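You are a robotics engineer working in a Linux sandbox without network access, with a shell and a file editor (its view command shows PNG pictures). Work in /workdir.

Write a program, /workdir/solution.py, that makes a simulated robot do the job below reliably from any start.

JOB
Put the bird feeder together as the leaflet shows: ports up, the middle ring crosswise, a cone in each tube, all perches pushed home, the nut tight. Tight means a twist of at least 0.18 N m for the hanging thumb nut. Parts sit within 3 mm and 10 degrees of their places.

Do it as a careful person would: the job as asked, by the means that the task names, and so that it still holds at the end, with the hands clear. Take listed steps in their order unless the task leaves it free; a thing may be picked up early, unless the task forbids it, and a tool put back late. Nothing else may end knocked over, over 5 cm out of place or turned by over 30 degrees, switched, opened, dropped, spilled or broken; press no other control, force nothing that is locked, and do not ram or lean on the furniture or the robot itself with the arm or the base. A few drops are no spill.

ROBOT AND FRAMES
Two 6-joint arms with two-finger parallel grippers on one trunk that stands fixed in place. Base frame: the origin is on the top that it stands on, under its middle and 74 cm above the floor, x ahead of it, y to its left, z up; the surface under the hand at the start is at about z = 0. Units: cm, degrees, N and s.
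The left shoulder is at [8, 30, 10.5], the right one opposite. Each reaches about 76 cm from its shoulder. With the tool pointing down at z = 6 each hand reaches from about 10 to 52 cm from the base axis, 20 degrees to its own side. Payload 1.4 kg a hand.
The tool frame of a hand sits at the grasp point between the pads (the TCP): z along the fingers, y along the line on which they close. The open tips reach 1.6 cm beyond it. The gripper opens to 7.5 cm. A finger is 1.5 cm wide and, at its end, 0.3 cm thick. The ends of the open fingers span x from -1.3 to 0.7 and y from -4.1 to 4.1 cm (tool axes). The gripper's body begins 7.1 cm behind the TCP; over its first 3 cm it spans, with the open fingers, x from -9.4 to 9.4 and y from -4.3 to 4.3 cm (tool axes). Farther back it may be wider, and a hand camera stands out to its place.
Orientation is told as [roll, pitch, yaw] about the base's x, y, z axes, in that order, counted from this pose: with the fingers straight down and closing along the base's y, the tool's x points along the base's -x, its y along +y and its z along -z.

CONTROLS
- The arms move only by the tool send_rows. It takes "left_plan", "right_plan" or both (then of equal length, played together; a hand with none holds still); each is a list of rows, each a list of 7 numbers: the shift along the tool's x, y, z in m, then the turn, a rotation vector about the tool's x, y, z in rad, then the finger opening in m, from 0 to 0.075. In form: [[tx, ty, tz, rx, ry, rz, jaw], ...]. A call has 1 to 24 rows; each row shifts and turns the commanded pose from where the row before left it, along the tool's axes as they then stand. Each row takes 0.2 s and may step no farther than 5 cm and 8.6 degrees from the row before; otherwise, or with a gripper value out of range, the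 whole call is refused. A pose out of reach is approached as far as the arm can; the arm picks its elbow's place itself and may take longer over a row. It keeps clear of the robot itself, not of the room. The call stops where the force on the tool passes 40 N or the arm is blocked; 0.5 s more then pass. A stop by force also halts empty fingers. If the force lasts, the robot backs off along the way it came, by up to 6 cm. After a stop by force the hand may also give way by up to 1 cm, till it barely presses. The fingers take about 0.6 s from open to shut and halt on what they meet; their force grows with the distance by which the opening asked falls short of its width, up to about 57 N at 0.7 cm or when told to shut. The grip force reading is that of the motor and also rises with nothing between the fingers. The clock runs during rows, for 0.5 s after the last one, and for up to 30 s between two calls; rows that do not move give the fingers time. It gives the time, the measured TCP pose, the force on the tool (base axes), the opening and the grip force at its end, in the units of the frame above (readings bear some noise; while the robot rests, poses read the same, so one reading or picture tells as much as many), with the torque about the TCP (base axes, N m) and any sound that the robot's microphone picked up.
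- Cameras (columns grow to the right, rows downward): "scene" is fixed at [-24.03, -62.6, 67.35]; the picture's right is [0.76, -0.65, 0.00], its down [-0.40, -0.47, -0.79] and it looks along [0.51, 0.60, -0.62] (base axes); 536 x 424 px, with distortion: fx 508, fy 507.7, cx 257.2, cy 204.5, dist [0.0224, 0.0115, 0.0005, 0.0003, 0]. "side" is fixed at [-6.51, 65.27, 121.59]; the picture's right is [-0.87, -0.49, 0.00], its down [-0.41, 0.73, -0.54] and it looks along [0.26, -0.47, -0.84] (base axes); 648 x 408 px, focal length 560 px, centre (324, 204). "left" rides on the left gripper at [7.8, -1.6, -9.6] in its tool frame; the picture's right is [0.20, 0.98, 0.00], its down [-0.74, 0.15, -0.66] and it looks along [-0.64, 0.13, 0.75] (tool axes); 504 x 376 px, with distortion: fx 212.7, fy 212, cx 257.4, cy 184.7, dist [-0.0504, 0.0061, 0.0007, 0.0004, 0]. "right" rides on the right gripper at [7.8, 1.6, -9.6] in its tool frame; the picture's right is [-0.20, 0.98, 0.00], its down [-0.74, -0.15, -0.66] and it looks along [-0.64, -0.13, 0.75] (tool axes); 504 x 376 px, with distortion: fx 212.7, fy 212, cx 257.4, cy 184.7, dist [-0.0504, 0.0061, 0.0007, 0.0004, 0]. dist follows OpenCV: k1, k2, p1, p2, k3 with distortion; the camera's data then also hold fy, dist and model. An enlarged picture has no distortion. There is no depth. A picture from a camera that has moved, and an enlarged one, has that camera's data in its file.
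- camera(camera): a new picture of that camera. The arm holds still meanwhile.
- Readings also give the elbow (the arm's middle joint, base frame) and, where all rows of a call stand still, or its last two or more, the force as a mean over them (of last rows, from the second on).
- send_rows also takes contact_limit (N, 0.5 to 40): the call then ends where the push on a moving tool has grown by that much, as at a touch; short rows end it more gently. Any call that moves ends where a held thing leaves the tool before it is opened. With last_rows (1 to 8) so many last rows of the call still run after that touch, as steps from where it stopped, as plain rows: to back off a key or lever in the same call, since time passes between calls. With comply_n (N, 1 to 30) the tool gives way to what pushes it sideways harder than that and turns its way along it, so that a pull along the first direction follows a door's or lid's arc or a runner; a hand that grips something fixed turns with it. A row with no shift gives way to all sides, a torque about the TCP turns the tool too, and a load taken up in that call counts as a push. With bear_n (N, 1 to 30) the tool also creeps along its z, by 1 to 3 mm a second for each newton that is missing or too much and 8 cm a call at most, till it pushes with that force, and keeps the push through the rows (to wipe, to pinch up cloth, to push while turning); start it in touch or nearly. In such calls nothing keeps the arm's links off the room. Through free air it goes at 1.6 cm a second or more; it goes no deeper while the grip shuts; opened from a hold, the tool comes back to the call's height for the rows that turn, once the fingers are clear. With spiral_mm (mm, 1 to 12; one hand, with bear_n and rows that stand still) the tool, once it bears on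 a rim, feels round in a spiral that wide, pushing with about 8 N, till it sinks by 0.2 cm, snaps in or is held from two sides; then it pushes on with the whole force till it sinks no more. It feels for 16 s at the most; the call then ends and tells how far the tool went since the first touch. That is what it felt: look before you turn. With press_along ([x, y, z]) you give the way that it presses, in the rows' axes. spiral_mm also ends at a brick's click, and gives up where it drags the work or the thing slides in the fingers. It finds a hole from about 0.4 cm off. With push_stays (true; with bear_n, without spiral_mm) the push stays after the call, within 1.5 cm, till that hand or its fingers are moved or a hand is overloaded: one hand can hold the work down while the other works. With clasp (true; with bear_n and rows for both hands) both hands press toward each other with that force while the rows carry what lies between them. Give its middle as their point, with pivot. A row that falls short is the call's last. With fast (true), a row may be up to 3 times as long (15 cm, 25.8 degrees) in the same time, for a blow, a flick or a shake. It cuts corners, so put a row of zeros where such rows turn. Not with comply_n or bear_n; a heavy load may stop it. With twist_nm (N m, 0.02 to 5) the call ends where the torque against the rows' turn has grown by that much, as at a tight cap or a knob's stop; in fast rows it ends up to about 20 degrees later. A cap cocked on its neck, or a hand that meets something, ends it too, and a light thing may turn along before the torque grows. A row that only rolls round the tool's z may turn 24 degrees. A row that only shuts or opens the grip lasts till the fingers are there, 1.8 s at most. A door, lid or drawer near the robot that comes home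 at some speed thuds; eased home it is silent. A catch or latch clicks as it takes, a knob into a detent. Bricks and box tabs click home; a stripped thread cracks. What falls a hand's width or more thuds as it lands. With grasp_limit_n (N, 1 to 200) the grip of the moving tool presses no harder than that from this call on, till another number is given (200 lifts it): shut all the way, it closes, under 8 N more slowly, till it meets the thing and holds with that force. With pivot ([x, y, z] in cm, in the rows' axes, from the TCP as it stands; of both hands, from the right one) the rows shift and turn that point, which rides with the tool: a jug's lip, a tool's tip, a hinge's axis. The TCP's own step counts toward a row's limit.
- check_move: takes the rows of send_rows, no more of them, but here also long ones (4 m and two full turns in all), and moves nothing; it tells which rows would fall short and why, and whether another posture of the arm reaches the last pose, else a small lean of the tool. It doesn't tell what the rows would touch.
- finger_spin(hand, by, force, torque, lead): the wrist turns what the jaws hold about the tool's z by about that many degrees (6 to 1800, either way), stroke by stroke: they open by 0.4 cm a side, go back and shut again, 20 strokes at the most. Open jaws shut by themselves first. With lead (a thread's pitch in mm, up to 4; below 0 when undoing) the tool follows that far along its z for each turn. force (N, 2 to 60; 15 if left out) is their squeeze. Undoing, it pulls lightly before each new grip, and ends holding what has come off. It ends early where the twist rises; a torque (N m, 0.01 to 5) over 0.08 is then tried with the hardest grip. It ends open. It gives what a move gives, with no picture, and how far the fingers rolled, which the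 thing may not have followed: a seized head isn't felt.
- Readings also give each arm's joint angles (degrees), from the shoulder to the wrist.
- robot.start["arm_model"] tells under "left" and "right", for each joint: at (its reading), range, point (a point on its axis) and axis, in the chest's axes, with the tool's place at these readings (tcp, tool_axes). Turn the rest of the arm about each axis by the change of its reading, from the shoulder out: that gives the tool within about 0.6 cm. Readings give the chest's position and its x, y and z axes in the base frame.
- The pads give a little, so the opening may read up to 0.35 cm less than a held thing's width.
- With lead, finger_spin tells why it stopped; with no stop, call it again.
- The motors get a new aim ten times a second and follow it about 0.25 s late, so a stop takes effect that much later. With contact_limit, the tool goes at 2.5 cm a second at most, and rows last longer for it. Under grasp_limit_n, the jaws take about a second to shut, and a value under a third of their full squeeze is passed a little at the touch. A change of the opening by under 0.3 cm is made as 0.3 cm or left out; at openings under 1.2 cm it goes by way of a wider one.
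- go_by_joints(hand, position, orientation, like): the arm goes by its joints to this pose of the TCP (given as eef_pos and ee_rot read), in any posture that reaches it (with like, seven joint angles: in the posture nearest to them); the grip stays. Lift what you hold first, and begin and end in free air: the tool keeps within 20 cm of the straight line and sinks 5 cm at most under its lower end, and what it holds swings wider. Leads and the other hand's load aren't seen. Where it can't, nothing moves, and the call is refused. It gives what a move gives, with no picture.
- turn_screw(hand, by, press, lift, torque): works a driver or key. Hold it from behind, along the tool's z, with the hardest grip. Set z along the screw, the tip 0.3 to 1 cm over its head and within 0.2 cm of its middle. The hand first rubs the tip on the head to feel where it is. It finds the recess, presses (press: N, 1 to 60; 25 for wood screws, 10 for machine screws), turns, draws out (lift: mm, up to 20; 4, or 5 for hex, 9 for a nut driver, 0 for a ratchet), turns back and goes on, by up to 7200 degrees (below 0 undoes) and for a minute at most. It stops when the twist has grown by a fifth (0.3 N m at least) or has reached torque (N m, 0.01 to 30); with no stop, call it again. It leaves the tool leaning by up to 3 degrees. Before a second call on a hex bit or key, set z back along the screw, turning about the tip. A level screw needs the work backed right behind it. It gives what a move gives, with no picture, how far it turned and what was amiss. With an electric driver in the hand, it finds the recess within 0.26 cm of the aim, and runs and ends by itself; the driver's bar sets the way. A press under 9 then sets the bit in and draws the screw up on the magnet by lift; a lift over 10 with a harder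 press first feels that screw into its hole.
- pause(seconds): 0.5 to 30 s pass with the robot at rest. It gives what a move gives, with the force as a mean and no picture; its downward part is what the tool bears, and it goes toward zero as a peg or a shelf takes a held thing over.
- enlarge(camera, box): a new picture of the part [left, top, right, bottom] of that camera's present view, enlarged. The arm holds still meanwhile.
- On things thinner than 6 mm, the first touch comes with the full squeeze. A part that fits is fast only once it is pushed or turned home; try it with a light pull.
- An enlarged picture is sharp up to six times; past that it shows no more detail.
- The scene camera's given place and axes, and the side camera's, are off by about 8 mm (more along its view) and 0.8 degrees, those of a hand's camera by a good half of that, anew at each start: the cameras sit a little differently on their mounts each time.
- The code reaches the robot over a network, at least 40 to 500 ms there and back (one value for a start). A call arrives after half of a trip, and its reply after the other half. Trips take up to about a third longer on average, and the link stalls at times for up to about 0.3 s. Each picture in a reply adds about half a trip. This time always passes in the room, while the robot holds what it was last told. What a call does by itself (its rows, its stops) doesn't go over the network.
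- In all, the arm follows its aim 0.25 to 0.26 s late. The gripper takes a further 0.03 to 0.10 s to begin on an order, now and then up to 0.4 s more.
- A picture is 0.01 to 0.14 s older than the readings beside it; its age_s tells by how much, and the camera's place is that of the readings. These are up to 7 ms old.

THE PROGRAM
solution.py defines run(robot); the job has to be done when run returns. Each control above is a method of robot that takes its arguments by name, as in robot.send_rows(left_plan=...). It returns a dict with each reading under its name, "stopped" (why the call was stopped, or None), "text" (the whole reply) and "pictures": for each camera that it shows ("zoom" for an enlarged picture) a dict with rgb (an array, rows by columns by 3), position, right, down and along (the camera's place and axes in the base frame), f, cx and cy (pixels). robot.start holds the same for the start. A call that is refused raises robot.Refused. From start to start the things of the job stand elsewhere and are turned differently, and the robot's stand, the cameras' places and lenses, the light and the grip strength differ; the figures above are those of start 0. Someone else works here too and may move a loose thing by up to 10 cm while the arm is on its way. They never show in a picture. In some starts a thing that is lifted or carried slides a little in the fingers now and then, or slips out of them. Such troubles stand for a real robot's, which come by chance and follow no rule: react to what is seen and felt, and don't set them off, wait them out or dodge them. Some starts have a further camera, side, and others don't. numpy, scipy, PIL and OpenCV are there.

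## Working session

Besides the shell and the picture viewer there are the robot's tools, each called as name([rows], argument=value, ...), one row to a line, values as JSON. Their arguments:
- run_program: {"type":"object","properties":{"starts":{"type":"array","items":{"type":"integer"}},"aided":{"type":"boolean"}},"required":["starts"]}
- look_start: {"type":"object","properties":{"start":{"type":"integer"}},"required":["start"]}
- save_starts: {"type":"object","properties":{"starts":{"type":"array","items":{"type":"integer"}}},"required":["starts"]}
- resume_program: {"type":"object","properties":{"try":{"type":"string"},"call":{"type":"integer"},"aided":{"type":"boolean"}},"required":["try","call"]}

Start 0 reads:
time_s: 0.0
left_eef_pos: [39.91, 29.69, 12.38]
left_ee_rot: [-0.4, -0.3, 0.2]
left_force: [-0.9, -0.2, -2.1]
left_wrist_torque: [-0.02, -0.01, 0.0]
left_gripper_width: 7.49
left_gripper_force: 0.0
left_joint angles: [0.3, 24.7, 0.0, 74.8, 80.2, 89.6, 0.5]
left_elbow: [19.0, 29.89, 34.49]
right_eef_pos: [39.7, -29.77, 13.17]
right_ee_rot: [0.2, 0.2, -0.1]
right_force: [-0.5, -0.5, 0.0]
right_wrist_torque: [-0.01, 0.04, 0.02]
right_gripper_width: 7.49
right_gripper_force: 0.0
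right_joint angles: [0.2, 24.8, 0.0, 72.8, 82.6, 89.8, 0.4]
right_elbow: [19.1, -29.9, 34.5]
chest position: [0.0, -0.01, 10.49]
chest axes: [[1.0, 0.0, 0.0], [0.0, 1.0, 0.0], [0.0, 0.0, 1.0]]
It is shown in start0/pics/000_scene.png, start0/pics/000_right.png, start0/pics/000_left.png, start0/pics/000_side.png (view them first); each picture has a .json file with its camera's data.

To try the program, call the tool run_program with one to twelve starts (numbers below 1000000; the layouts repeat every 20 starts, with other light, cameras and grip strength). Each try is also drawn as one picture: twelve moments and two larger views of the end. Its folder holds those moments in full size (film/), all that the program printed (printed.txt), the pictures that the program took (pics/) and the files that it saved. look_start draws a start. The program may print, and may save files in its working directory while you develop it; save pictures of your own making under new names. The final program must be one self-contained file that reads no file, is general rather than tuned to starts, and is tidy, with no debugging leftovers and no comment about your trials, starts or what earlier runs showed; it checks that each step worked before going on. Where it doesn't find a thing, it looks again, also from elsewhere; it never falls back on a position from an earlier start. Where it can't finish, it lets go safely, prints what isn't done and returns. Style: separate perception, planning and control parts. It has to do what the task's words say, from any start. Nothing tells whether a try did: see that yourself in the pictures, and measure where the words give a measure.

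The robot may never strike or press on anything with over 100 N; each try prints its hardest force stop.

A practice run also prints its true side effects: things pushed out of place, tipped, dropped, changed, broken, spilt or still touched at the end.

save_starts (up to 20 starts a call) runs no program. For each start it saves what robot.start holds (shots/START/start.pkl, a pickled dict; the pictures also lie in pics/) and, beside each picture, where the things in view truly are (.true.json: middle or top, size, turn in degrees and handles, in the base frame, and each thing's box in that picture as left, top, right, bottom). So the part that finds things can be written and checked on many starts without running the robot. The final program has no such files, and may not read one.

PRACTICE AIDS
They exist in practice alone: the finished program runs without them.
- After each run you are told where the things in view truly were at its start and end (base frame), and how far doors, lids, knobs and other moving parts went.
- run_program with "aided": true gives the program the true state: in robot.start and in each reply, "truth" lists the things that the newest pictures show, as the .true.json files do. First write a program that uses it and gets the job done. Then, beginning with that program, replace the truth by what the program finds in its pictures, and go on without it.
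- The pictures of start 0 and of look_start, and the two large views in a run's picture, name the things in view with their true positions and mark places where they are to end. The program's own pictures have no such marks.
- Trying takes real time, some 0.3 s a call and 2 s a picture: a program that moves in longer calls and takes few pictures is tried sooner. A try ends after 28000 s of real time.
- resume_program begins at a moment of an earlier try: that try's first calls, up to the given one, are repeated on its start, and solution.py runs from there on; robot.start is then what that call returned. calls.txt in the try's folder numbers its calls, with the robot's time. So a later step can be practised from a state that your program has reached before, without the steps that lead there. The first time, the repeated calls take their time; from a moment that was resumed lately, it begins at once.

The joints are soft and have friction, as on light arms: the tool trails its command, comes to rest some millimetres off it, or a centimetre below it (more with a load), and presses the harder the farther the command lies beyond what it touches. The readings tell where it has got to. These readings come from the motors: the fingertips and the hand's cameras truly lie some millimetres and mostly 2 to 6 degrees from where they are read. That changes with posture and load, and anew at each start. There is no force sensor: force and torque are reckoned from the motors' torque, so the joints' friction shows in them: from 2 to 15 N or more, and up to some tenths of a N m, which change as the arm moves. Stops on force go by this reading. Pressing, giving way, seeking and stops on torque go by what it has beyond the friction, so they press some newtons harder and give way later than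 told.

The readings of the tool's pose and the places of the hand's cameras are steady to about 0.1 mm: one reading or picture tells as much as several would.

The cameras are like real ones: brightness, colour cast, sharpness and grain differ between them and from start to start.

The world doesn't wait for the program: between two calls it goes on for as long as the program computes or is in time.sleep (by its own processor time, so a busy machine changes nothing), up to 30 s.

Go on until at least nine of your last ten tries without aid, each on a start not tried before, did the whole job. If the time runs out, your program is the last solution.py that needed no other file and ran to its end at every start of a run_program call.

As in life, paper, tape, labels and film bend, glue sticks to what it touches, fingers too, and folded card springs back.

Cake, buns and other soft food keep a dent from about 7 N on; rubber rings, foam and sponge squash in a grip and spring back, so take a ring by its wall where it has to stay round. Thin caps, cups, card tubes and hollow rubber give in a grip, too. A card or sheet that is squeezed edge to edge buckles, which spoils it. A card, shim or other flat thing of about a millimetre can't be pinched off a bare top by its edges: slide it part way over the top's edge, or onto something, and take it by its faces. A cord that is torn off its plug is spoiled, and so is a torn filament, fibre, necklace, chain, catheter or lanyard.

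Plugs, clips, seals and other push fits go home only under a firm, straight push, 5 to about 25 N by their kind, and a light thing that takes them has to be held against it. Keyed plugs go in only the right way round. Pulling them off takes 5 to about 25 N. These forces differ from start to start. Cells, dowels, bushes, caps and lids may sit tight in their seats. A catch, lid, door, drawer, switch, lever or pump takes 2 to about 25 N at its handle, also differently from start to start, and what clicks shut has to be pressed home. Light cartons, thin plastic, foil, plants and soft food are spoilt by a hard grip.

```bash
cd /workdir; ls -laR . | head -60; cat start0/pics/*.json; nproc; free -g; python3 -c "import cv2, scipy, numpy; print(cv2.__version__, scipy.__version__, numpy.__version__)"; pip list 2>/dev/null | head -80
```

```text
.:
total 16
drwxr-xr-x  4 agent agent 4096 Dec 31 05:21 .
drwxr-xr-x 22 root  root  4096 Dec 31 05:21 ..
drwxr-xr-x  2 agent agent 4096 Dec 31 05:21 pics
drwxr-xr-x  3 agent agent 4096 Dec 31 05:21 start0

./pics:
total 8
drwxr-xr-x 2 agent agent 4096 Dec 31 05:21 .
drwxr-xr-x 4 agent agent 4096 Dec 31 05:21 ..

./start0:
total 12
drwxr-xr-x 3 agent agent 4096 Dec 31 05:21 .
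drwxr-xr-x 4 agent agent 4096 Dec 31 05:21 ..
drwxr-xr-x 2 agent agent 4096 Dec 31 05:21 pics

./start0/pics:
total 1500
drwxr-xr-x 2 agent agent   4096 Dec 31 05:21 .
drwxr-xr-x 3 agent agent   4096 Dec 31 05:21 ..
-rw-r--r-- 1 agent agent    273 Jan  1  1970 000_left.json
-rw-r--r-- 1 agent agent 302018 Jan  1  1970 000_left.png
-rw-r--r-- 1 agent agent    275 Jan  1  1970 000_right.json
-rw-r--r-- 1 agent agent 296258 Jan  1  1970 000_right.png
-rw-r--r-- 1 agent agent    270 Jan  1  1970 000_scene.json
-rw-r--r-- 1 agent agent 426170 Jan  1  1970 000_scene.png
-rw-r--r-- 1 agent agent    193 Jan  1  1970 000_side.json
-rw-r--r-- 1 agent agent 478784 Jan  1  1970 000_side.png
{"position": [31.97, 28.12, 21.87], "right": [-0.2063, 0.9784, -0.008], "down": [0.7341, 0.1602, 0.6598], "along": [0.6468, 0.1303, -0.7514], "f": 212.7, "cx": 257.4, "cy": 184.7, "fy": 212.0, "dist": [-0.0504, 0.0061, 0.0007, 0.0004, 0], "model": "radial", "age_s": 0.021}{"position": [31.79, -28.09, 22.76], "right": [0.2052, 0.9787, 0.0024], "down": [0.7403, -0.1568, 0.6538], "along": [0.6403, -0.1323, -0.7567], "f": 212.7, "cx": 257.4, "cy": 184.7, "fy": 212.0, "dist": [-0.0504, 0.0061, 0.0007, 0.0004, 0], "model": "radial", "age_s": 0.021}{"position": [-24.03, -62.6, 67.35], "right": [0.7564, -0.6541, 0.0], "down": [-0.4036, -0.4667, -0.787], "along": [0.5148, 0.5953, -0.617], "f": 508.0, "cx": 257.2, "cy": 204.5, "fy": 507.7, "dist": [0.0224, 0.0115, 0.0005, 0.0003, 0], "model": "radial", "age_s": 0.04}{"position": [-6.51, 65.27, 121.59], "right": [-0.874, -0.486, 0.0], "down": [-0.4086, 0.7349, -0.5412], "along": [0.263, -0.473, -0.8409], "f": 560.5, "cx": 324.0, "cy": 204.0, "age_s": 0.021}2
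               total        used        free      shared  buff/cache   available
Mem:               3           0           3           0           0           3
Swap:              0           0           0
4.12.0 1.16.1 2.3.5
```

View /workdir/start0/pics/000_scene.png

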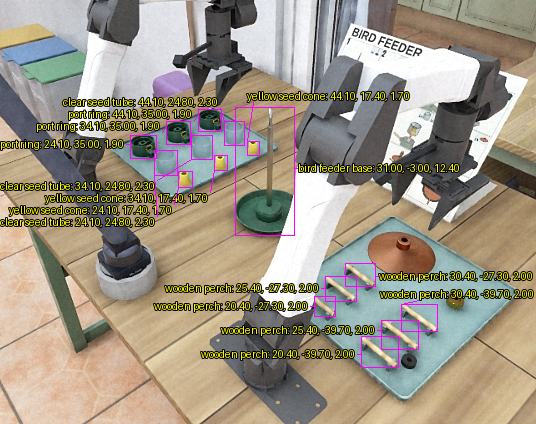

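View /workdir/start0/pics/000_right.png

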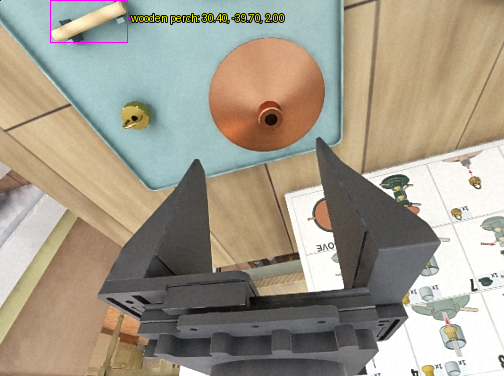

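View /workdir/start0/pics/000_left.png

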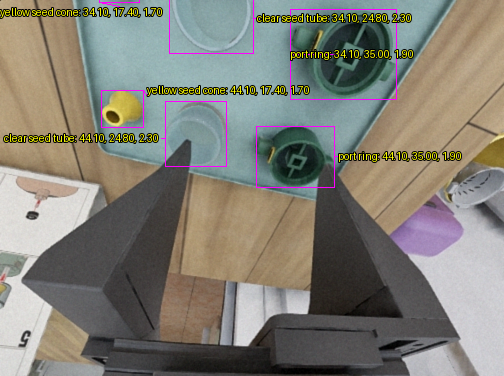

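View /workdir/start0/pics/000_side.png

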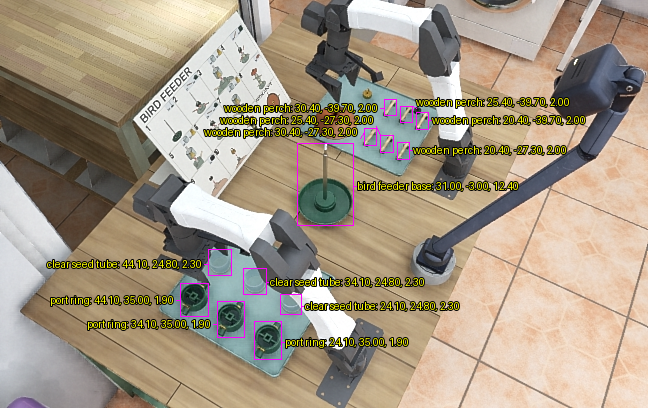

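save_starts(starts=[0,1,2,3,4,5,6,7,8,9,10,11,12,13,14,15,16,17,18,19])

```text
shots/0: start.pkl, pics/000_scene.true.json, pics/000_right.true.json, pics/000_left.true.json, pics/000_side.true.json
shots/1: start.pkl, pics/000_scene.true.json, pics/000_right.true.json, pics/000_left.true.json, pics/000_side.true.json
shots/2: start.pkl, pics/000_scene.true.json, pics/000_right.true.json, pics/000_left.true.json, pics/000_side.true.json
shots/3: start.pkl, pics/000_scene.true.json, pics/000_right.true.json, pics/000_left.true.json, pics/000_side.true.json
shots/4: start.pkl, pics/000_scene.true.json, pics/000_right.true.json, pics/000_left.true.json, pics/000_side.true.json
shots/5: start.pkl, pics/000_scene.true.json, pics/000_right.true.json, pics/000_left.true.json, pics/000_side.true.json
shots/6: start.pkl, pics/000_scene.true.json, pics/000_right.true.json, pics/000_left.true.json, pics/000_side.true.json
shots/7: start.pkl, pics/000_scene.true.json, pics/000_right.true.json, pics/000_left.true.json, pics/000_side.true.json
shots/8: start.pkl, pics/000_scene.true.json, pics/000_right.true.json, pics/000_left.true.json, pics/000_side.true.json
shots/9: start.pkl, pics/000_scene.true.json, pics/000_right.true.json, pics/000_left.true.json, pics/000_side.true.json
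shots/10: start.pkl, pics/000_scene.true.json, pics/000_right.true.json, pics/000_left.true.json, pics/000_side.true.json
shots/11: start.pkl, pics/000_scene.true.json, pics/000_right.true.json, pics/000_left.true.json, pics/000_side.true.json
shots/12: start.pkl, pics/000_scene.true.json, pics/000_right.true.json, pics/000_left.true.json, pics/000_side.true.json
shots/13: start.pkl, pics/000_scene.true.json, pics/000_right.true.json, pics/000_left.true.json, pics/000_side.true.json
shots/14: start.pkl, pics/000_scene.true.json, pics/000_right.true.json, pics/000_left.true.json, pics/000_side.true.json
shots/15: start.pkl, pics/000_scene.true.json, pics/000_right.true.json, pics/000_left.true.json, pics/000_side.true.json
shots/16: start.pkl, pics/000_scene.true.json, pics/000_right.true.json, pics/000_left.true.json, pics/000_side.true.json
shots/17: start.pkl, pics/000_scene.true.json, pics/000_right.true.json, pics/000_left.true.json, pics/000_side.true.json
shots/18: start.pkl, pics/000_scene.true.json, pics/000_right.true.json, pics/000_left.true.json, pics/000_side.true.json
shots/19: start.pkl, pics/000_scene.true.json, pics/000_right.true.json, pics/000_left.true.json, pics/000_side.true.json
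```

```bash
cd /workdir; ls -R shots | head -40; cat shots/0/pics/*scene*.true.json
```

```text
shots:
0
1
10
11
12
13
14
15
16
17
18
19
2
3
4
5
6
7
8
9

shots/0:
pics
start.pkl

shots/0/pics:
000_left.json
000_left.png
000_left.true.json
000_right.json
000_right.png
000_right.true.json
000_scene.json
000_scene.png
000_scene.true.json
000_side.json
000_side.png
000_side.true.json

{"time_s": 0.0, "things": [{"name": "bird feeder base", "centre": [31.0, -3.0, 12.4], "size": [14.2, 14.2, 24.7], "yaw": -90.0, "tilt": 0, "foot_top_z": [0.0, 24.7], "box": [235, 107, 294, 235]}, {"name": "port ring", "centre": [44.1, 35.0, 1.9], "size": [8.6, 5.7, 3.0], "yaw": -90.0, "tilt": 0, "foot_top_z": [0.4, 3.4], "box": [198, 109, 221, 131]}, {"name": "yellow seed cone", "centre": [44.1, 17.4, 1.7], "size": [3.0, 3.0, 2.6], "yaw": -90.0, "tilt": 0, "foot_top_z": [0.4, 3.0], "box": [247, 141, 259, 155]}, {"name": "clear seed tube", "centre": [44.1, 24.8, 2.3], "size": [5.0, 5.0, 3.8], "yaw": -90.0, "tilt": 0, "foot_top_z": [0.4, 4.2], "box": [224, 121, 244, 145]}, {"name": "wooden perch", "centre": [30.4, -27.3, 2.0], "size": [6.4, 0.8, 0.8], "yaw": -90.0, "tilt": 11, "foot_top_z": [1.5, 2.5], "box": [345, 263, 375, 286]}, {"name": "wooden perch", "centre": [30.4, -39.7, 2.0], "size": [6.4, 0.8, 0.8], "yaw": -90.0, "tilt": 11, "foot_top_z": [1.5, 2.5], "box": [401, 304, 437, 331]}, {"name": "port ring", "centre": [34.1, 35.0, 1.9], "size": [8.6, 5.7, 3.0], "yaw": -90.0, "tilt": 0, "foot_top_z": [0.4, 3.4], "box": [166, 121, 190, 144]}, {"name": "yellow seed cone", "centre": [34.1, 17.4, 1.7], "size": [3.0, 3.0, 2.6], "yaw": -90.0, "tilt": 0, "foot_top_z": [0.4, 3.0], "box": [214, 155, 227, 170]}, {"name": "clear seed tube", "centre": [34.1, 24.8, 2.3], "size": [5.0, 5.0, 3.8], "yaw": -90.0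, "tilt": 0, "foot_top_z": [0.4, 4.2], "box": [191, 135, 212, 159]}, {"name": "wooden perch", "centre": [25.4, -27.3, 2.0], "size": [6.4, 0.8, 0.8], "yaw": -90.0, "tilt": 11, "foot_top_z": [1.5, 2.5], "box": [325, 276, 356, 301]}, {"name": "wooden perch", "centre": [25.4, -39.7, 2.0], "size": [6.4, 0.8, 0.8], "yaw": -90.0, "tilt": 11, "foot_top_z": [1.5, 2.5], "box": [381, 320, 418, 349]}, {"name": "port ring", "centre": [24.1, 35.0, 1.9], "size": [8.6, 5.7, 3.0], "yaw": -90.0, "tilt": 0, "foot_top_z": [0.4, 3.4], "box": [130, 135, 156, 158]}, {"name": "yellow seed cone", "centre": [24.1, 17.4, 1.7], "size": [3.0, 3.0, 2.6], "yaw": -90.0, "tilt": 0, "foot_top_z": [0.4, 3.0], "box": [178, 171, 192, 187]}, {"name": "clear seed tube", "centre": [24.1, 24.8, 2.3], "size": [5.0, 5.0, 3.8], "yaw": -90.0, "tilt": 0, "foot_top_z": [0.4, 4.2], "box": [154, 150, 177, 175]}, {"name": "wooden perch", "centre": [20.4, -27.3, 2.0], "size": [6.4, 0.8, 0.8], "yaw": -90.0, "tilt": 11, "foot_top_z": [1.5, 2.5], "box": [314, 296, 335, 316]}, {"name": "wooden perch", "centre": [20.4, -39.7, 2.0], "size": [6.4, 0.8, 0.8], "yaw": -90.0, "tilt": 11, "foot_top_z": [1.5, 2.5], "box": [361, 336, 398, 367]}]}
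```

```bash
cd /workdir; cat > show_truth.py <<'E'
import json,glob,sys
for s in range(20):
    T={}
    for f in glob.glob(f'shots/{s}/pics/*.true.json'):
        for t in json.load(open(f))['things']:
            T[(t['name'],tuple(t['centre']))]=t
    print('== start',s,len(T))
    for k in sorted(T):
        t=dict(T[k]); t.pop('box')
        if s<3 or t['name'] in ('bird feeder base',): print('  ',t)
E
python3 show_truth.py; python3 -c "
import pickle
d=pickle.load(open('shots/0/start.pkl','rb'))
for k,v in d.items():
    if k!='pictures': print(k,':',v)
for k,v in d['pictures'].items(): print(k,{a:(b if a!='rgb' else b.shape) for a,b in v.items()})
"
```

```text
== start 0 16
stopped : None
text : time_s: 0.0
left_eef_pos: [39.91, 29.69, 12.38]
left_ee_rot: [-0.4, -0.3, 0.2]
left_force: [-0.9, -0.2, -2.1]
left_wrist_torque: [-0.02, -0.01, 0.0]
left_gripper_width: 7.49
left_gripper_force: 0.0
left_joint angles: [0.3, 24.7, 0.0, 74.8, 80.2, 89.6, 0.5]
left_elbow: [19.0, 29.89, 34.49]
right_eef_pos: [39.7, -29.77, 13.17]
right_ee_rot: [0.2, 0.2, -0.1]
right_force: [-0.5, -0.5, 0.0]
right_wrist_torque: [-0.01, 0.04, 0.02]
right_gripper_width: 7.49
right_gripper_force: 0.0
right_joint angles: [0.2, 24.8, 0.0, 72.8, 82.6, 89.8, 0.4]
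right_elbow: [19.1, -29.9, 34.5]
chest position: [0.0, -0.01, 10.49]
chest axes: [[1.0, 0.0, 0.0], [0.0, 1.0, 0.0], [0.0, 0.0, 1.0]]
time_s : 0.0
left_eef_pos : [39.91, 29.69, 12.38]
left_ee_rot : [-0.4, -0.3, 0.2]
left_force : [-0.9, -0.2, -2.1]
left_wrist_torque : [-0.02, -0.01, 0.0]
left_gripper_width : 7.49
left_gripper_force : 0.0
left_joint angles : [0.3, 24.7, 0.0, 74.8, 80.2, 89.6, 0.5]
left_elbow : [19.0, 29.89, 34.49]
right_eef_pos : [39.7, -29.77, 13.17]
right_ee_rot : [0.2, 0.2, -0.1]
right_force : [-0.5, -0.5, 0.0]
right_wrist_torque : [-0.01, 0.04, 0.02]
right_gripper_width : 7.49
right_gripper_force : 0.0
right_joint angles : [0.2, 24.8, 0.0, 72.8, 82.6, 89.8, 0.4]
right_elbow : [19.1, -29.9, 34.5]
chest position : [0.0, -0.01, 10.49]
chest axes : [[1.0, 0.0, 0.0], [0.0, 1.0, 0.0], [0.0, 0.0, 1.0]]
arm_model : {'left': {'at': [0.25, 24.66, 0.0, 74.75, 80.24, 89.64, 0.49], 'range': [[-148.0, 173.0], [-88.0, 118.0], [0.0, 0.0], [2.0, 175.0], [-88.0, 88.0], [2.0, 178.0], [-118.0, 118.0]], 'point': [[6.0, 30.0, -4.09], [8.0, 29.99, 0.0], [8.0, 29.99, 0.0], [19.01, 29.94, 24.0], [44.16, 29.83, 25.91], [48.16, 29.81, 18.53], [44.23, 29.81, 14.98]], 'axis': [[0.0, 0.0, -1.0], [0.0044, 1.0, 0.0], [0.0, 0.0, 0.0], [0.0044, 1.0, 0.0], [0.0044, 1.0, 0.0], [1.0, -0.0044, 0.006], [-0.006, 0.0063, 1.0]], 'slides': [False, False, False, False, False, False, False], 'tcp': [39.91, 29.71, 1.86], 'tool_axes': [[-1.0, -0.0042, -0.006], [-0.0041, 1.0, -0.0064], [0.006, -0.0063, -1.0]]}, 'right': {'at': [0.25, 24.82, 0.0, 72.76, 82.59, 89.8, 0.36], 'range': [[-148.0, 173.0], [-88.0, 118.0], [0.0, 0.0], [2.0, 175.0], [-88.0, 88.0], [2.0, 178.0], [-118.0, 118.0]], 'point': [[6.0, -30.0, -4.09], [8.0, -29.99, 0.0], [8.0, -29.99, 0.0], [19.08, -29.94, 23.97], [44.16, -29.83, 26.68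], [48.09, -29.82, 19.27], [44.13, -29.82, 15.75]], 'axis': [[0.0, 0.0, 1.0], [-0.0043, 1.0, 0.0], [0.0, 0.0, 0.0], [-0.0043, 1.0, 0.0], [-0.0043, 1.0, 0.0], [-1.0, -0.0043, 0.0028], [-0.0028, 0.0034, -1.0]], 'slides': [False, False, False, False, False, False, False], 'tcp': [39.69, -29.77, 2.67], 'tool_axes': [[-1.0, 0.002, 0.0028], [0.002, 1.0, 0.0034], [-0.0028, 0.0034, -1.0]]}}
scene {'position': array([-24.03, -62.6 ,  67.35]), 'right': array([ 0.7564, -0.6541,  0.    ]), 'down': array([-0.4036, -0.4667, -0.787 ]), 'along': array([ 0.5148,  0.5953, -0.617 ]), 'f': 508.0, 'cx': 257.2, 'cy': 204.5, 'fy': 507.7, 'dist': array([0.0224, 0.0115, 0.0005, 0.0003, 0.    ]), 'model': 'radial', 'age_s': 0.04, 'rgb': (424, 536, 3)}
right {'position': array([ 31.79, -28.09,  22.76]), 'right': array([0.2052, 0.9787, 0.0024]), 'down': array([ 0.7403, -0.1568,  0.6538]), 'along': array([ 0.6403, -0.1323, -0.7567]), 'f': 212.7, 'cx': 257.4, 'cy': 184.7, 'fy': 212.0, 'dist': array([-0.0504,  0.0061,  0.0007,  0.0004,  0.    ]), 'model': 'radial', 'age_s': 0.021, 'rgb': (376, 504, 3)}
left {'position': array([31.97, 28.12, 21.87]), 'right': array([-0.2063,  0.9784, -0.008 ]), 'down': array([0.7341, 0.1602, 0.6598]), 'along': array([ 0.6468,  0.1303, -0.7514]), 'f': 212.7, 'cx': 257.4, 'cy': 184.7, 'fy': 212.0, 'dist': array([-0.0504,  0.0061,  0.0007,  0.0004,  0.    ]), 'model': 'radial', 'age_s': 0.021, 'rgb': (376, 504, 3)}
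side {'position': array([ -6.51,  65.27, 121.59]), 'right': array([-0.874, -0.486,  0.   ]), 'down': array([-0.4086,  0.7349, -0.5412]), 'along': array([ 0.263 , -0.473 , -0.8409]), 'f': 560.5, 'cx': 324.0, 'cy': 204.0, 'age_s': 0.021, 'rgb': (408, 648, 3)}Traceback (most recent call last):
  File "/workdir/show_truth.py", line 9, in <module>
    t=dict(T[k]); t.pop('box')
                  ~~~~~^^^^^^^
KeyError: 'box'
```

```bash
cd /workdir; mkdir -p dev; python3 -c "
from PIL import Image
for name,rng in (('a',range(0,9)),('b',range(9,18))):
    W=Image.new('RGB',(536*3,424*3))
    for i,s in enumerate(rng):
        W.paste(Image.open(f'shots/{s}/pics/000_scene.png'),(536*(i%3),424*(i//3)))
    W.save(f'dev/scene_{name}.png')
"
```

```text
(no output)
```

View /workdir/dev/scene_a.png

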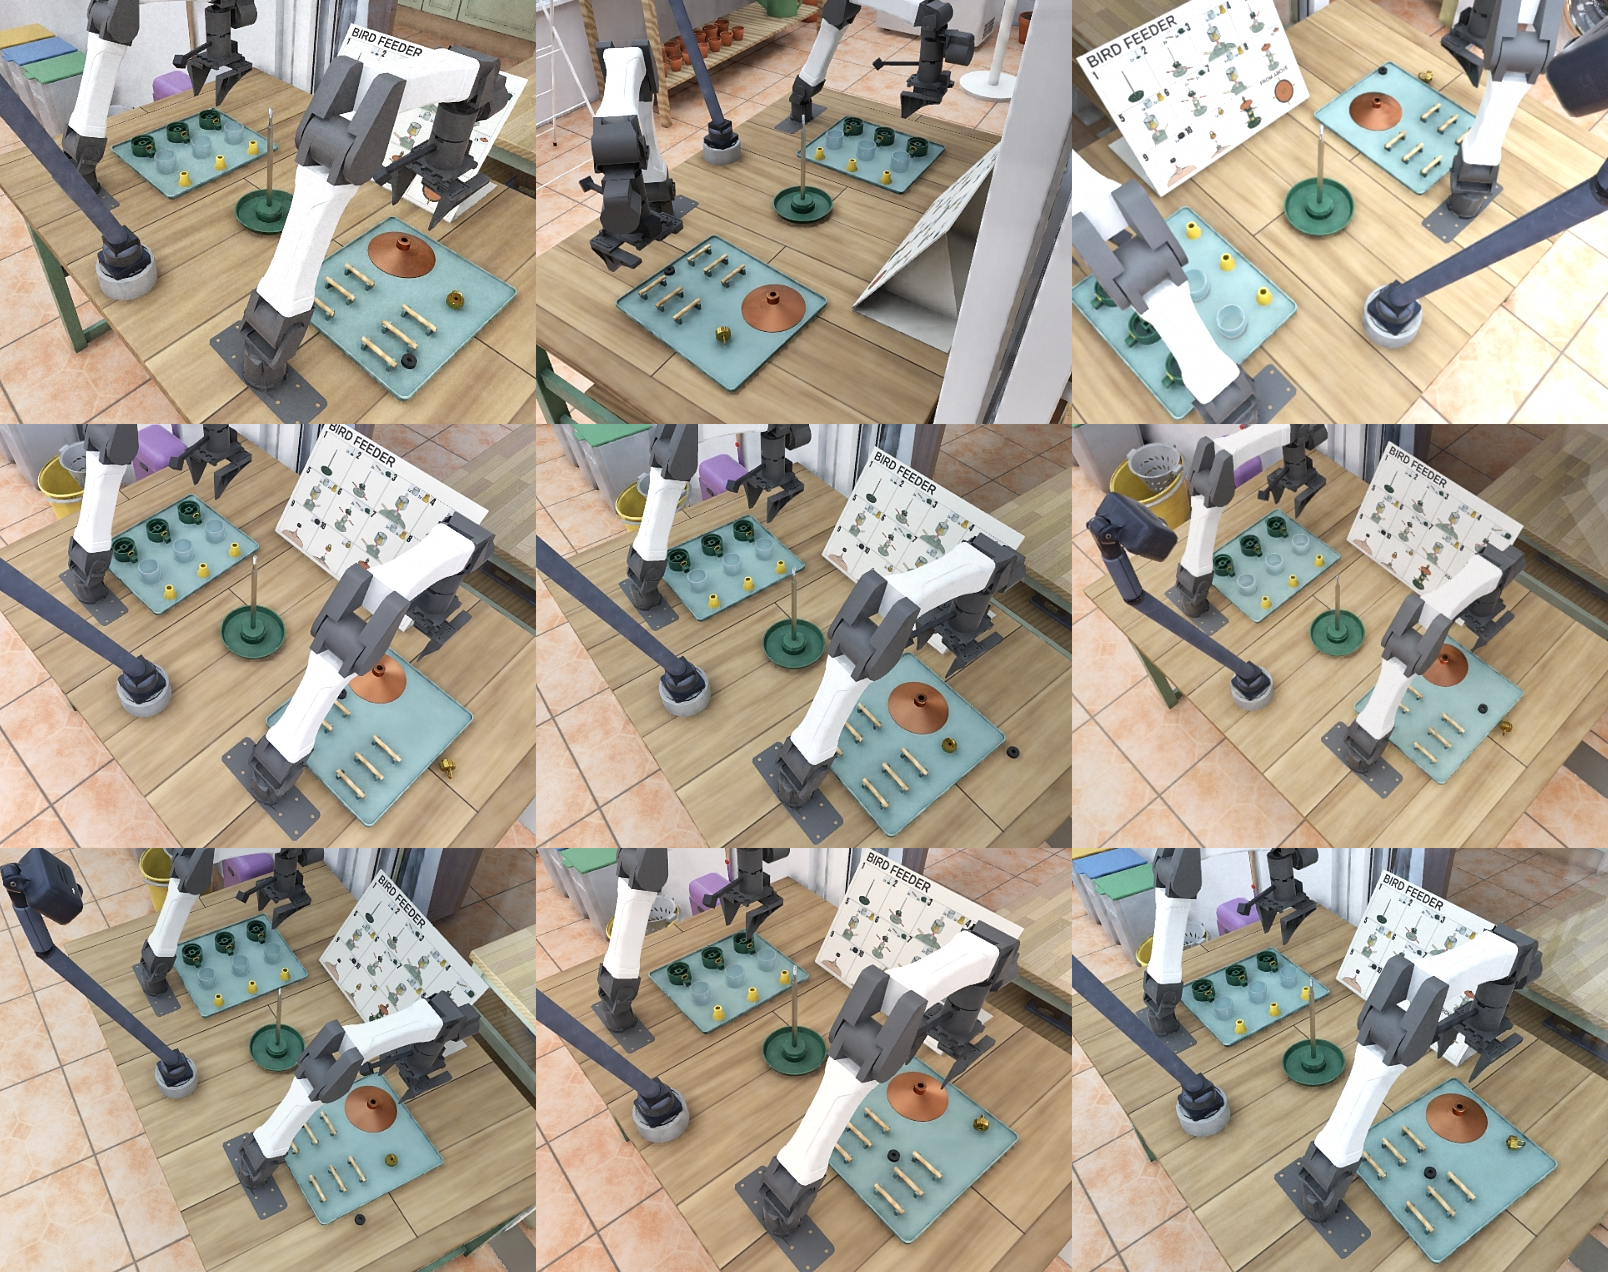

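```bash
cd /workdir; cat > dev/show_truth.py <<'E'
import json,glob,sys
for s in range(20):
    T={}
    for f in glob.glob(f'shots/{s}/pics/*.true.json'):
        for t in json.load(open(f))['things']:
            T[(t['name'],tuple(t['centre']))]=t
    print('== start',s,len(T))
    if s<1:
      for k in sorted(T):
        t=dict(T[k]); t.pop('box',0)
        print('  ',t)
    else:
      names=sorted(set(k[0] for k in T))
      for n in names:
        L=[T[k] for k in sorted(T) if k[0]==n]
        if n in('clear seed tube','yellow seed cone'): continue
        print('  ',n,[(t['centre'][:2],t['yaw']) for t in (L[0],L[-1])][:len(L)], L[0]['size'])
E
rm show_truth.py; python3 dev/show_truth.py
```

```text
== start 0 16
   {'name': 'bird feeder base', 'centre': [31.0, -3.0, 12.4], 'size': [14.2, 14.2, 24.7], 'yaw': -90.0, 'tilt': 0, 'foot_top_z': [0.0, 24.7]}
   {'name': 'clear seed tube', 'centre': [24.1, 24.8, 2.3], 'size': [5.0, 5.0, 3.8], 'yaw': -90.0, 'tilt': 0, 'foot_top_z': [0.4, 4.2]}
   {'name': 'clear seed tube', 'centre': [34.1, 24.8, 2.3], 'size': [5.0, 5.0, 3.8], 'yaw': -90.0, 'tilt': 0, 'foot_top_z': [0.4, 4.2]}
   {'name': 'clear seed tube', 'centre': [44.1, 24.8, 2.3], 'size': [5.0, 5.0, 3.8], 'yaw': -90.0, 'tilt': 0, 'foot_top_z': [0.4, 4.2]}
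   {'name': 'port ring', 'centre': [24.1, 35.0, 1.9], 'size': [8.6, 5.7, 3.0], 'yaw': -90.0, 'tilt': 0, 'foot_top_z': [0.4, 3.4]}
   {'name': 'port ring', 'centre': [34.1, 35.0, 1.9], 'size': [8.6, 5.7, 3.0], 'yaw': -90.0, 'tilt': 0, 'foot_top_z': [0.4, 3.4]}
   {'name': 'port ring', 'centre': [44.1, 35.0, 1.9], 'size': [8.6, 5.7, 3.0], 'yaw': -90.0, 'tilt': 0, 'foot_top_z': [0.4, 3.4]}
   {'name': 'wooden perch', 'centre': [20.4, -39.7, 2.0], 'size': [6.4, 0.8, 0.8], 'yaw': -90.0, 'tilt': 11, 'foot_top_z': [1.5, 2.5]}
   {'name': 'wooden perch', 'centre': [20.4, -27.3, 2.0], 'size': [6.4, 0.8, 0.8], 'yaw': -90.0, 'tilt': 11, 'foot_top_z': [1.5, 2.5]}
   {'name': 'wooden perch', 'centre': [25.4, -39.7, 2.0], 'size': [6.4, 0.8, 0.8], 'yaw': -90.0, 'tilt': 11, 'foot_top_z': [1.5, 2.5]}
   {'name': 'wooden perch', 'centre': [25.4, -27.3, 2.0], 'size': [6.4, 0.8, 0.8], 'yaw': -90.0, 'tilt': 11, 'foot_top_z': [1.5, 2.5]}
   {'name': 'wooden perch', 'centre': [30.4, -39.7, 2.0], 'size': [6.4, 0.8, 0.8], 'yaw': -90.0, 'tilt': 11, 'foot_top_z': [1.5, 2.5]}
   {'name': 'wooden perch', 'centre': [30.4, -27.3, 2.0], 'size': [6.4, 0.8, 0.8], 'yaw': -90.0, 'tilt': 11, 'foot_top_z': [1.5, 2.5]}
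   {'name': 'yellow seed cone', 'centre': [24.1, 17.4, 1.7], 'size': [3.0, 3.0, 2.6], 'yaw': -90.0, 'tilt': 0, 'foot_top_z': [0.4, 3.0]}
   {'name': 'yellow seed cone', 'centre': [34.1, 17.4, 1.7], 'size': [3.0, 3.0, 2.6], 'yaw': -90.0, 'tilt': 0, 'foot_top_z': [0.4, 3.0]}
   {'name': 'yellow seed cone', 'centre': [44.1, 17.4, 1.7], 'size': [3.0, 3.0, 2.6], 'yaw': -90.0, 'tilt': 0, 'foot_top_z': [0.4, 3.0]}
== start 1 16
   bird feeder base [([31.0, -8.0], -90.0)] [14.2, 14.2, 24.7]
   port ring [([23.2, 30.8], -92.0), ([43.2, 30.2], -92.0)] [8.6, 5.7, 3.0]
   wooden perch [([21.6, -47.9], -96.0), ([32.8, -36.6], -96.0)] [6.4, 0.8, 0.8]
== start 2 16
   bird feeder base [([26.0, -8.0], -90.0)] [14.2, 14.2, 24.7]
   port ring [([18.4, 30.7], -88.0), ([38.4, 31.2], -88.0)] [8.6, 5.7, 3.0]
   wooden perch [([16.6, -44.7], -90.0), ([26.6, -32.3], -90.0)] [6.4, 0.8, 0.8]
== start 3 16
   bird feeder base [([26.0, -3.0], -90.0)] [14.2, 14.2, 24.7]
   port ring [([18.5, 35.2], -88.0), ([38.4, 35.8], -88.0)] [8.6, 5.7, 3.0]
   wooden perch [([16.6, -39.7], -90.0), ([26.6, -27.3], -90.0)] [6.4, 0.8, 0.8]
== start 4 16
   bird feeder base [([26.0, -3.0], -90.0)] [14.2, 14.2, 24.7]
   port ring [([18.5, 36.5], -91.0), ([38.5, 36.2], -91.0)] [8.6, 5.7, 3.0]
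   wooden perch [([16.6, -39.7], -90.0), ([26.6, -27.3], -90.0)] [6.4, 0.8, 0.8]
== start 5 16
   bird feeder base [([26.0, -3.0], -90.0)] [14.2, 14.2, 24.7]
   port ring [([19.5, 34.7], -90.0), ([39.5, 34.7], -90.0)] [8.6, 5.7, 3.0]
   wooden perch [([16.6, -39.7], -90.0), ([26.6, -27.3], -90.0)] [6.4, 0.8, 0.8]
== start 6 16
   bird feeder base [([26.0, -3.0], -90.0)] [14.2, 14.2, 24.7]
   port ring [([19.1, 34.7], -90.0), ([39.1, 34.7], -90.0)] [8.6, 5.7, 3.0]
   wooden perch [([16.6, -39.7], -90.0), ([26.6, -27.3], -90.0)] [6.4, 0.8, 0.8]
== start 7 16
   bird feeder base [([31.0, -3.0], -90.0)] [14.2, 14.2, 24.7]
   port ring [([24.5, 34.7], -90.0), ([44.5, 34.7], -90.0)] [8.6, 5.7, 3.0]
   wooden perch [([21.6, -39.7], -90.0), ([31.6, -27.3], -90.0)] [6.4, 0.8, 0.8]
== start 8 16
   bird feeder base [([26.0, -3.0], -90.0)] [14.2, 14.2, 24.7]
   port ring [([19.5, 34.7], -90.0), ([39.5, 34.7], -90.0)] [8.6, 5.7, 3.0]
   wooden perch [([17.0, -43.3], -94.0), ([27.9, -31.7], -94.0)] [6.4, 0.8, 0.8]
== start 9 16
   bird feeder base [([31.0, -8.0], -90.0)] [14.2, 14.2, 24.7]
   port ring [([22.0, 31.0], -90.0), ([42.0, 31.2], -90.0)] [8.6, 5.7, 3.0]
   wooden perch [([20.1, -46.2], -95.0), ([31.0, -34.6], -95.0)] [6.4, 0.8, 0.8]
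== start 10 16
   bird feeder base [([26.0, -3.0], -90.0)] [14.2, 14.2, 24.7]
   port ring [([19.5, 34.7], -90.0), ([39.5, 34.7], -90.0)] [8.6, 5.7, 3.0]
   wooden perch [([16.6, -39.7], -90.0), ([26.6, -27.3], -90.0)] [6.4, 0.8, 0.8]
== start 11 16
   bird feeder base [([31.0, -8.0], -90.0)] [14.2, 14.2, 24.7]
   port ring [([24.1, 30.7], -90.0), ([44.1, 30.6], -90.0)] [8.6, 5.7, 3.0]
   wooden perch [([19.4, -37.4], -83.0), ([30.9, -48.5], -83.0)] [6.4, 0.8, 0.8]
== start 12 16
   bird feeder base [([31.0, -8.0], -90.0)] [14.2, 14.2, 24.7]
   port ring [([22.7, 31.0], -91.0), ([42.7, 30.7], -91.0)] [8.6, 5.7, 3.0]
   wooden perch [([21.6, -44.7], -90.0), ([31.6, -32.3], -90.0)] [6.4, 0.8, 0.8]
== start 13 16
   bird feeder base [([31.0, 22.0], -90.0)] [14.2, 14.2, 24.7]
   port ring [([22.7, 59.9], -91.0), ([42.7, 59.7], -91.0)] [8.6, 5.7, 3.0]
   wooden perch [([20.4, -16.7], -93.0), ([31.0, -4.8], -93.0)] [6.4, 0.8, 0.8]
== start 14 16
   bird feeder base [([26.0, -3.0], -90.0)] [14.2, 14.2, 24.7]
   port ring [([19.5, 34.7], -90.0), ([39.5, 34.7], -90.0)] [8.6, 5.7, 3.0]
   wooden perch [([16.9, -43.0], -90.0), ([26.9, -30.6], -90.0)] [6.4, 0.8, 0.8]
== start 15 16
   bird feeder base [([26.0, -3.0], -90.0)] [14.2, 14.2, 24.7]
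   port ring [([19.5, 34.7], -90.0), ([39.5, 34.7], -90.0)] [8.6, 5.7, 3.0]
   wooden perch [([16.6, -39.7], -90.0), ([26.6, -27.3], -90.0)] [6.4, 0.8, 0.8]
== start 16 16
   bird feeder base [([31.0, -3.0], -90.0)] [14.2, 14.2, 24.7]
   port ring [([24.5, 34.7], -90.0), ([44.5, 34.7], -90.0)] [8.6, 5.7, 3.0]
   wooden perch [([21.6, -39.7], -90.0), ([31.6, -27.3], -90.0)] [6.4, 0.8, 0.8]
== start 17 16
   bird feeder base [([31.0, -8.0], -90.0)] [14.2, 14.2, 24.7]
   port ring [([22.5, 30.4], -89.0), ([42.4, 30.8], -89.0)] [8.6, 5.7, 3.0]
   wooden perch [([22.9, -37.1], -89.0), ([33.2, -49.2], -89.0)] [6.4, 0.8, 0.8]
== start 18 16
   bird feeder base [([26.0, -3.0], -90.0)] [14.2, 14.2, 24.7]
   port ring [([19.5, 34.7], -90.0), ([39.5, 34.7], -90.0)] [8.6, 5.7, 3.0]
   wooden perch [([16.6, -39.7], -90.0), ([26.6, -27.3], -90.0)] [6.4, 0.8, 0.8]
== start 19 16
   bird feeder base [([26.0, -3.0], -90.0)] [14.2, 14.2, 24.7]
   port ring [([19.1, 35.7], -91.0), ([39.1, 35.5], -91.0)] [8.6, 5.7, 3.0]
   wooden perch [([16.6, -39.7], -90.0), ([26.6, -27.3], -90.0)] [6.4, 0.8, 0.8]
```

View /workdir/dev/scene_b.png

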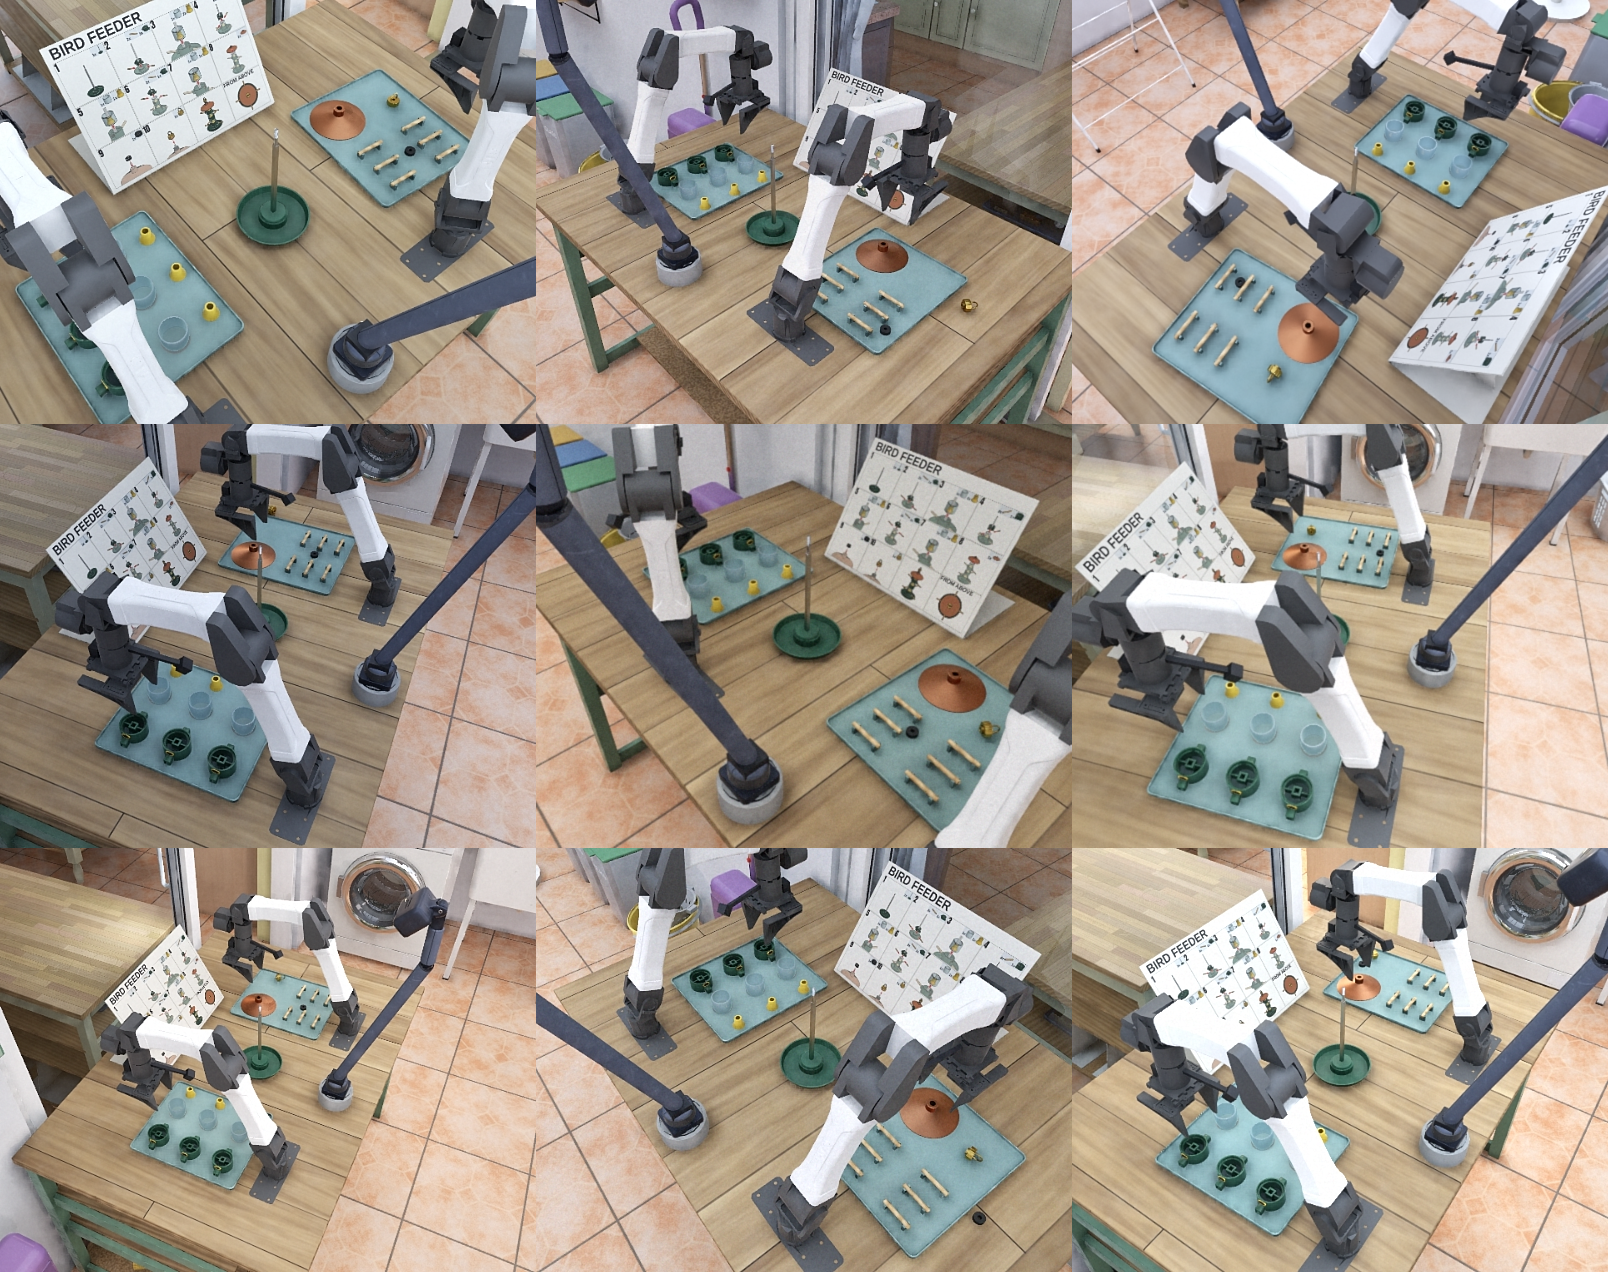

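```bash
cd /workdir; python3 -c "
import pickle
for s in range(20):
    d=pickle.load(open(f'shots/{s}/start.pkl','rb'))
    P=d['pictures']
    print(s,d['left_eef_pos'],d['right_eef_pos'],[(k,P[k]['position'].round(0).tolist(),P[k]['f'],P[k]['rgb'].shape[:2]) for k in P if k in('scene','side')],P['left']['f'],P['left']['rgb'].shape,P['right']['f'])
"
```

```text
0 [39.91, 29.69, 12.38] [39.7, -29.77, 13.17] [('scene', [-24.0, -63.0, 67.0], 508.0, (424, 536)), ('side', [-7.0, 65.0, 122.0], 560.5, (408, 648))] 212.7 (376, 504, 3) 212.7
1 [39.75, 29.73, 13.21] [20.66, -51.72, 13.14] [('scene', [90.0, -101.0, 83.0], 579.7, (424, 536)), ('side', [11.0, 8.0, 110.0], 435.1, (408, 648))] 212.7 (376, 504, 3) 212.7
2 [39.79, 29.75, 13.21] [20.34, -51.96, 13.13] [('scene', [-18.0, 38.0, 92.0], 549.1, (424, 536)), ('side', [5.0, -14.0, 113.0], 560.5, (408, 648))] 212.7 (376, 504, 3) 212.7
3 [39.89, 29.73, 13.18] [39.91, -29.74, 13.07] [('scene', [-18.0, -51.0, 94.0], 512.3, (424, 536)), ('side', [-28.0, 2.0, 140.0], 560.5, (408, 648))] 212.7 (376, 504, 3) 212.7
4 [39.94, 29.75, 11.95] [39.69, -29.78, 13.15] [('scene', [-16.0, -59.0, 90.0], 504.2, (424, 536)), ('side', [-4.0, 23.0, 108.0], 483.2, (408, 648))] 212.7 (376, 504, 3) 212.7
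5 [39.88, 29.72, 13.45] [39.72, -29.73, 13.07] [('scene', [-32.0, -59.0, 125.0], 579.7, (424, 536)), ('side', [53.0, 10.0, 108.0], 514.0, (408, 648))] 212.7 (376, 504, 3) 212.7
6 [39.96, 29.7, 11.91] [39.93, -29.74, 13.07] [('scene', [-14.0, -73.0, 125.0], 579.7, (424, 536)), ('side', [10.0, -6.0, 113.0], 536.6, (408, 648))] 212.7 (376, 504, 3) 212.7
7 [39.98, 29.72, 11.74] [39.99, -29.79, 13.04] [('scene', [-13.0, -56.0, 82.0], 478.7, (424, 536)), ('side', [-21.0, 81.0, 103.0], 560.5, (408, 648))] 212.7 (376, 504, 3) 212.7
8 [39.66, 29.72, 13.22] [39.92, -29.71, 13.11] [('scene', [-19.0, -62.0, 81.0], 483.9, (424, 536)), ('side', [-14.0, -41.0, 137.0], 560.5, (408, 648))] 212.7 (376, 504, 3) 212.7
9 [39.85, 29.73, 13.19] [21.11, -51.52, 13.11] [('scene', [-17.0, 35.0, 90.0], 570.4, (424, 536)), ('side', [52.0, 3.0, 109.0], 539.5, (408, 648))] 212.7 (376, 504, 3) 212.7
10 [39.77, 29.72, 13.21] [39.8, -29.75, 13.11] [('scene', [-51.0, -92.0, 88.0], 579.7, (424, 536)), ('side', [-12.0, -9.0, 109.0], 560.5, (408, 648))] 212.7 (376, 504, 3) 212.7
11 [39.88, 29.73, 13.24] [39.87, -29.72, 13.1] [('scene', [64.0, -58.0, 91.0], 454.9, (424, 536)), ('side', [-3.0, -33.0, 142.0], 560.5, (408, 648))] 212.7 (376, 504, 3) 212.7
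12 [39.67, 29.69, 13.18] [40.02, -29.75, 13.08] [('scene', [-7.0, 86.0, 102.0], 579.7, (424, 536)), ('side', [34.0, -39.0, 147.0], 520.3, (408, 648))] 212.7 (376, 504, 3) 212.7
13 [15.79, 53.88, 12.49] [39.93, -29.74, 13.1] [('scene', [-26.0, -41.0, 75.0], 548.5, (424, 536)), ('side', [26.0, -20.0, 109.0], 428.3, (408, 648))] 212.7 (376, 504, 3) 212.7
14 [39.65, 29.71, 13.22] [39.8, -29.74, 13.09] [('scene', [6.0, 66.0, 80.0], 446.4, (424, 536)), ('side', [-8.0, -1.0, 107.0], 504.7, (408, 648))] 212.7 (376, 504, 3) 212.7
15 [39.87, 29.74, 13.17] [39.8, -29.74, 13.09] [('scene', [-26.0, 110.0, 134.0], 579.7, (424, 536)), ('side', [3.0, -5.0, 110.0], 551.7, (408, 648))] 212.7 (376, 504, 3) 212.7
16 [39.85, 29.74, 13.21] [39.89, -29.74, 13.1] [('scene', [-12.0, -55.0, 90.0], 490.9, (424, 536)), ('side', [-14.0, -17.0, 142.0], 560.5, (408, 648))] 212.7 (376, 504, 3) 212.7
17 [39.9, 29.75, 12.22] [39.91, -29.78, 13.09] [('scene', [-23.0, 77.0, 102.0], 579.7, (424, 536)), ('side', [5.0, -34.0, 108.0], 482.6, (408, 648))] 212.7 (376, 504, 3) 212.7
18 [39.79, 29.76, 13.29] [39.7, -29.78, 13.15] [('scene', [-21.0, -107.0, 89.0], 579.7, (424, 536)), ('side', [-7.0, -14.0, 109.0], 560.5, (408, 648))] 212.7 (376, 504, 3) 212.7
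19 [39.9, 29.73, 13.18] [39.83, -29.76, 13.11] [('scene', [-17.0, 78.0, 110.0], 579.7, (424, 536)), ('side', [-5.0, -7.0, 108.0], 560.5, (408, 648))] 212.7 (376, 504, 3) 212.7
```

```bash
cd /workdir; cat > solution.py <<'E'
def run(robot):
    r=robot.enlarge(camera='scene', box=[30,0,290,200])
    print({k:(v if k!='rgb' else v.shape) for k,v in r['pictures']['zoom'].items()})
    print(r['text'])
    for b in ([40,30,150,115],[120,5,230,90],[60,90,170,190],[170,40,280,140],[230,170,320,255],[250,115,300,165],[300,85,410,150],[360,110,460,195]):
        robot.enlarge(camera='scene', box=b)
    robot.enlarge(camera='left', box=[170,0,420,190])
    robot.enlarge(camera='right', box=[170,0,420,190])
    r=robot.send_rows(left_plan=[[0,0,0,0,0,0,0.075]])
    print(r['text']); print(list(r.keys()), list(r['pictures'].keys()))
    print([a for a in dir(robot) if not a.startswith('_')])
E
```

```text
(no output)
```

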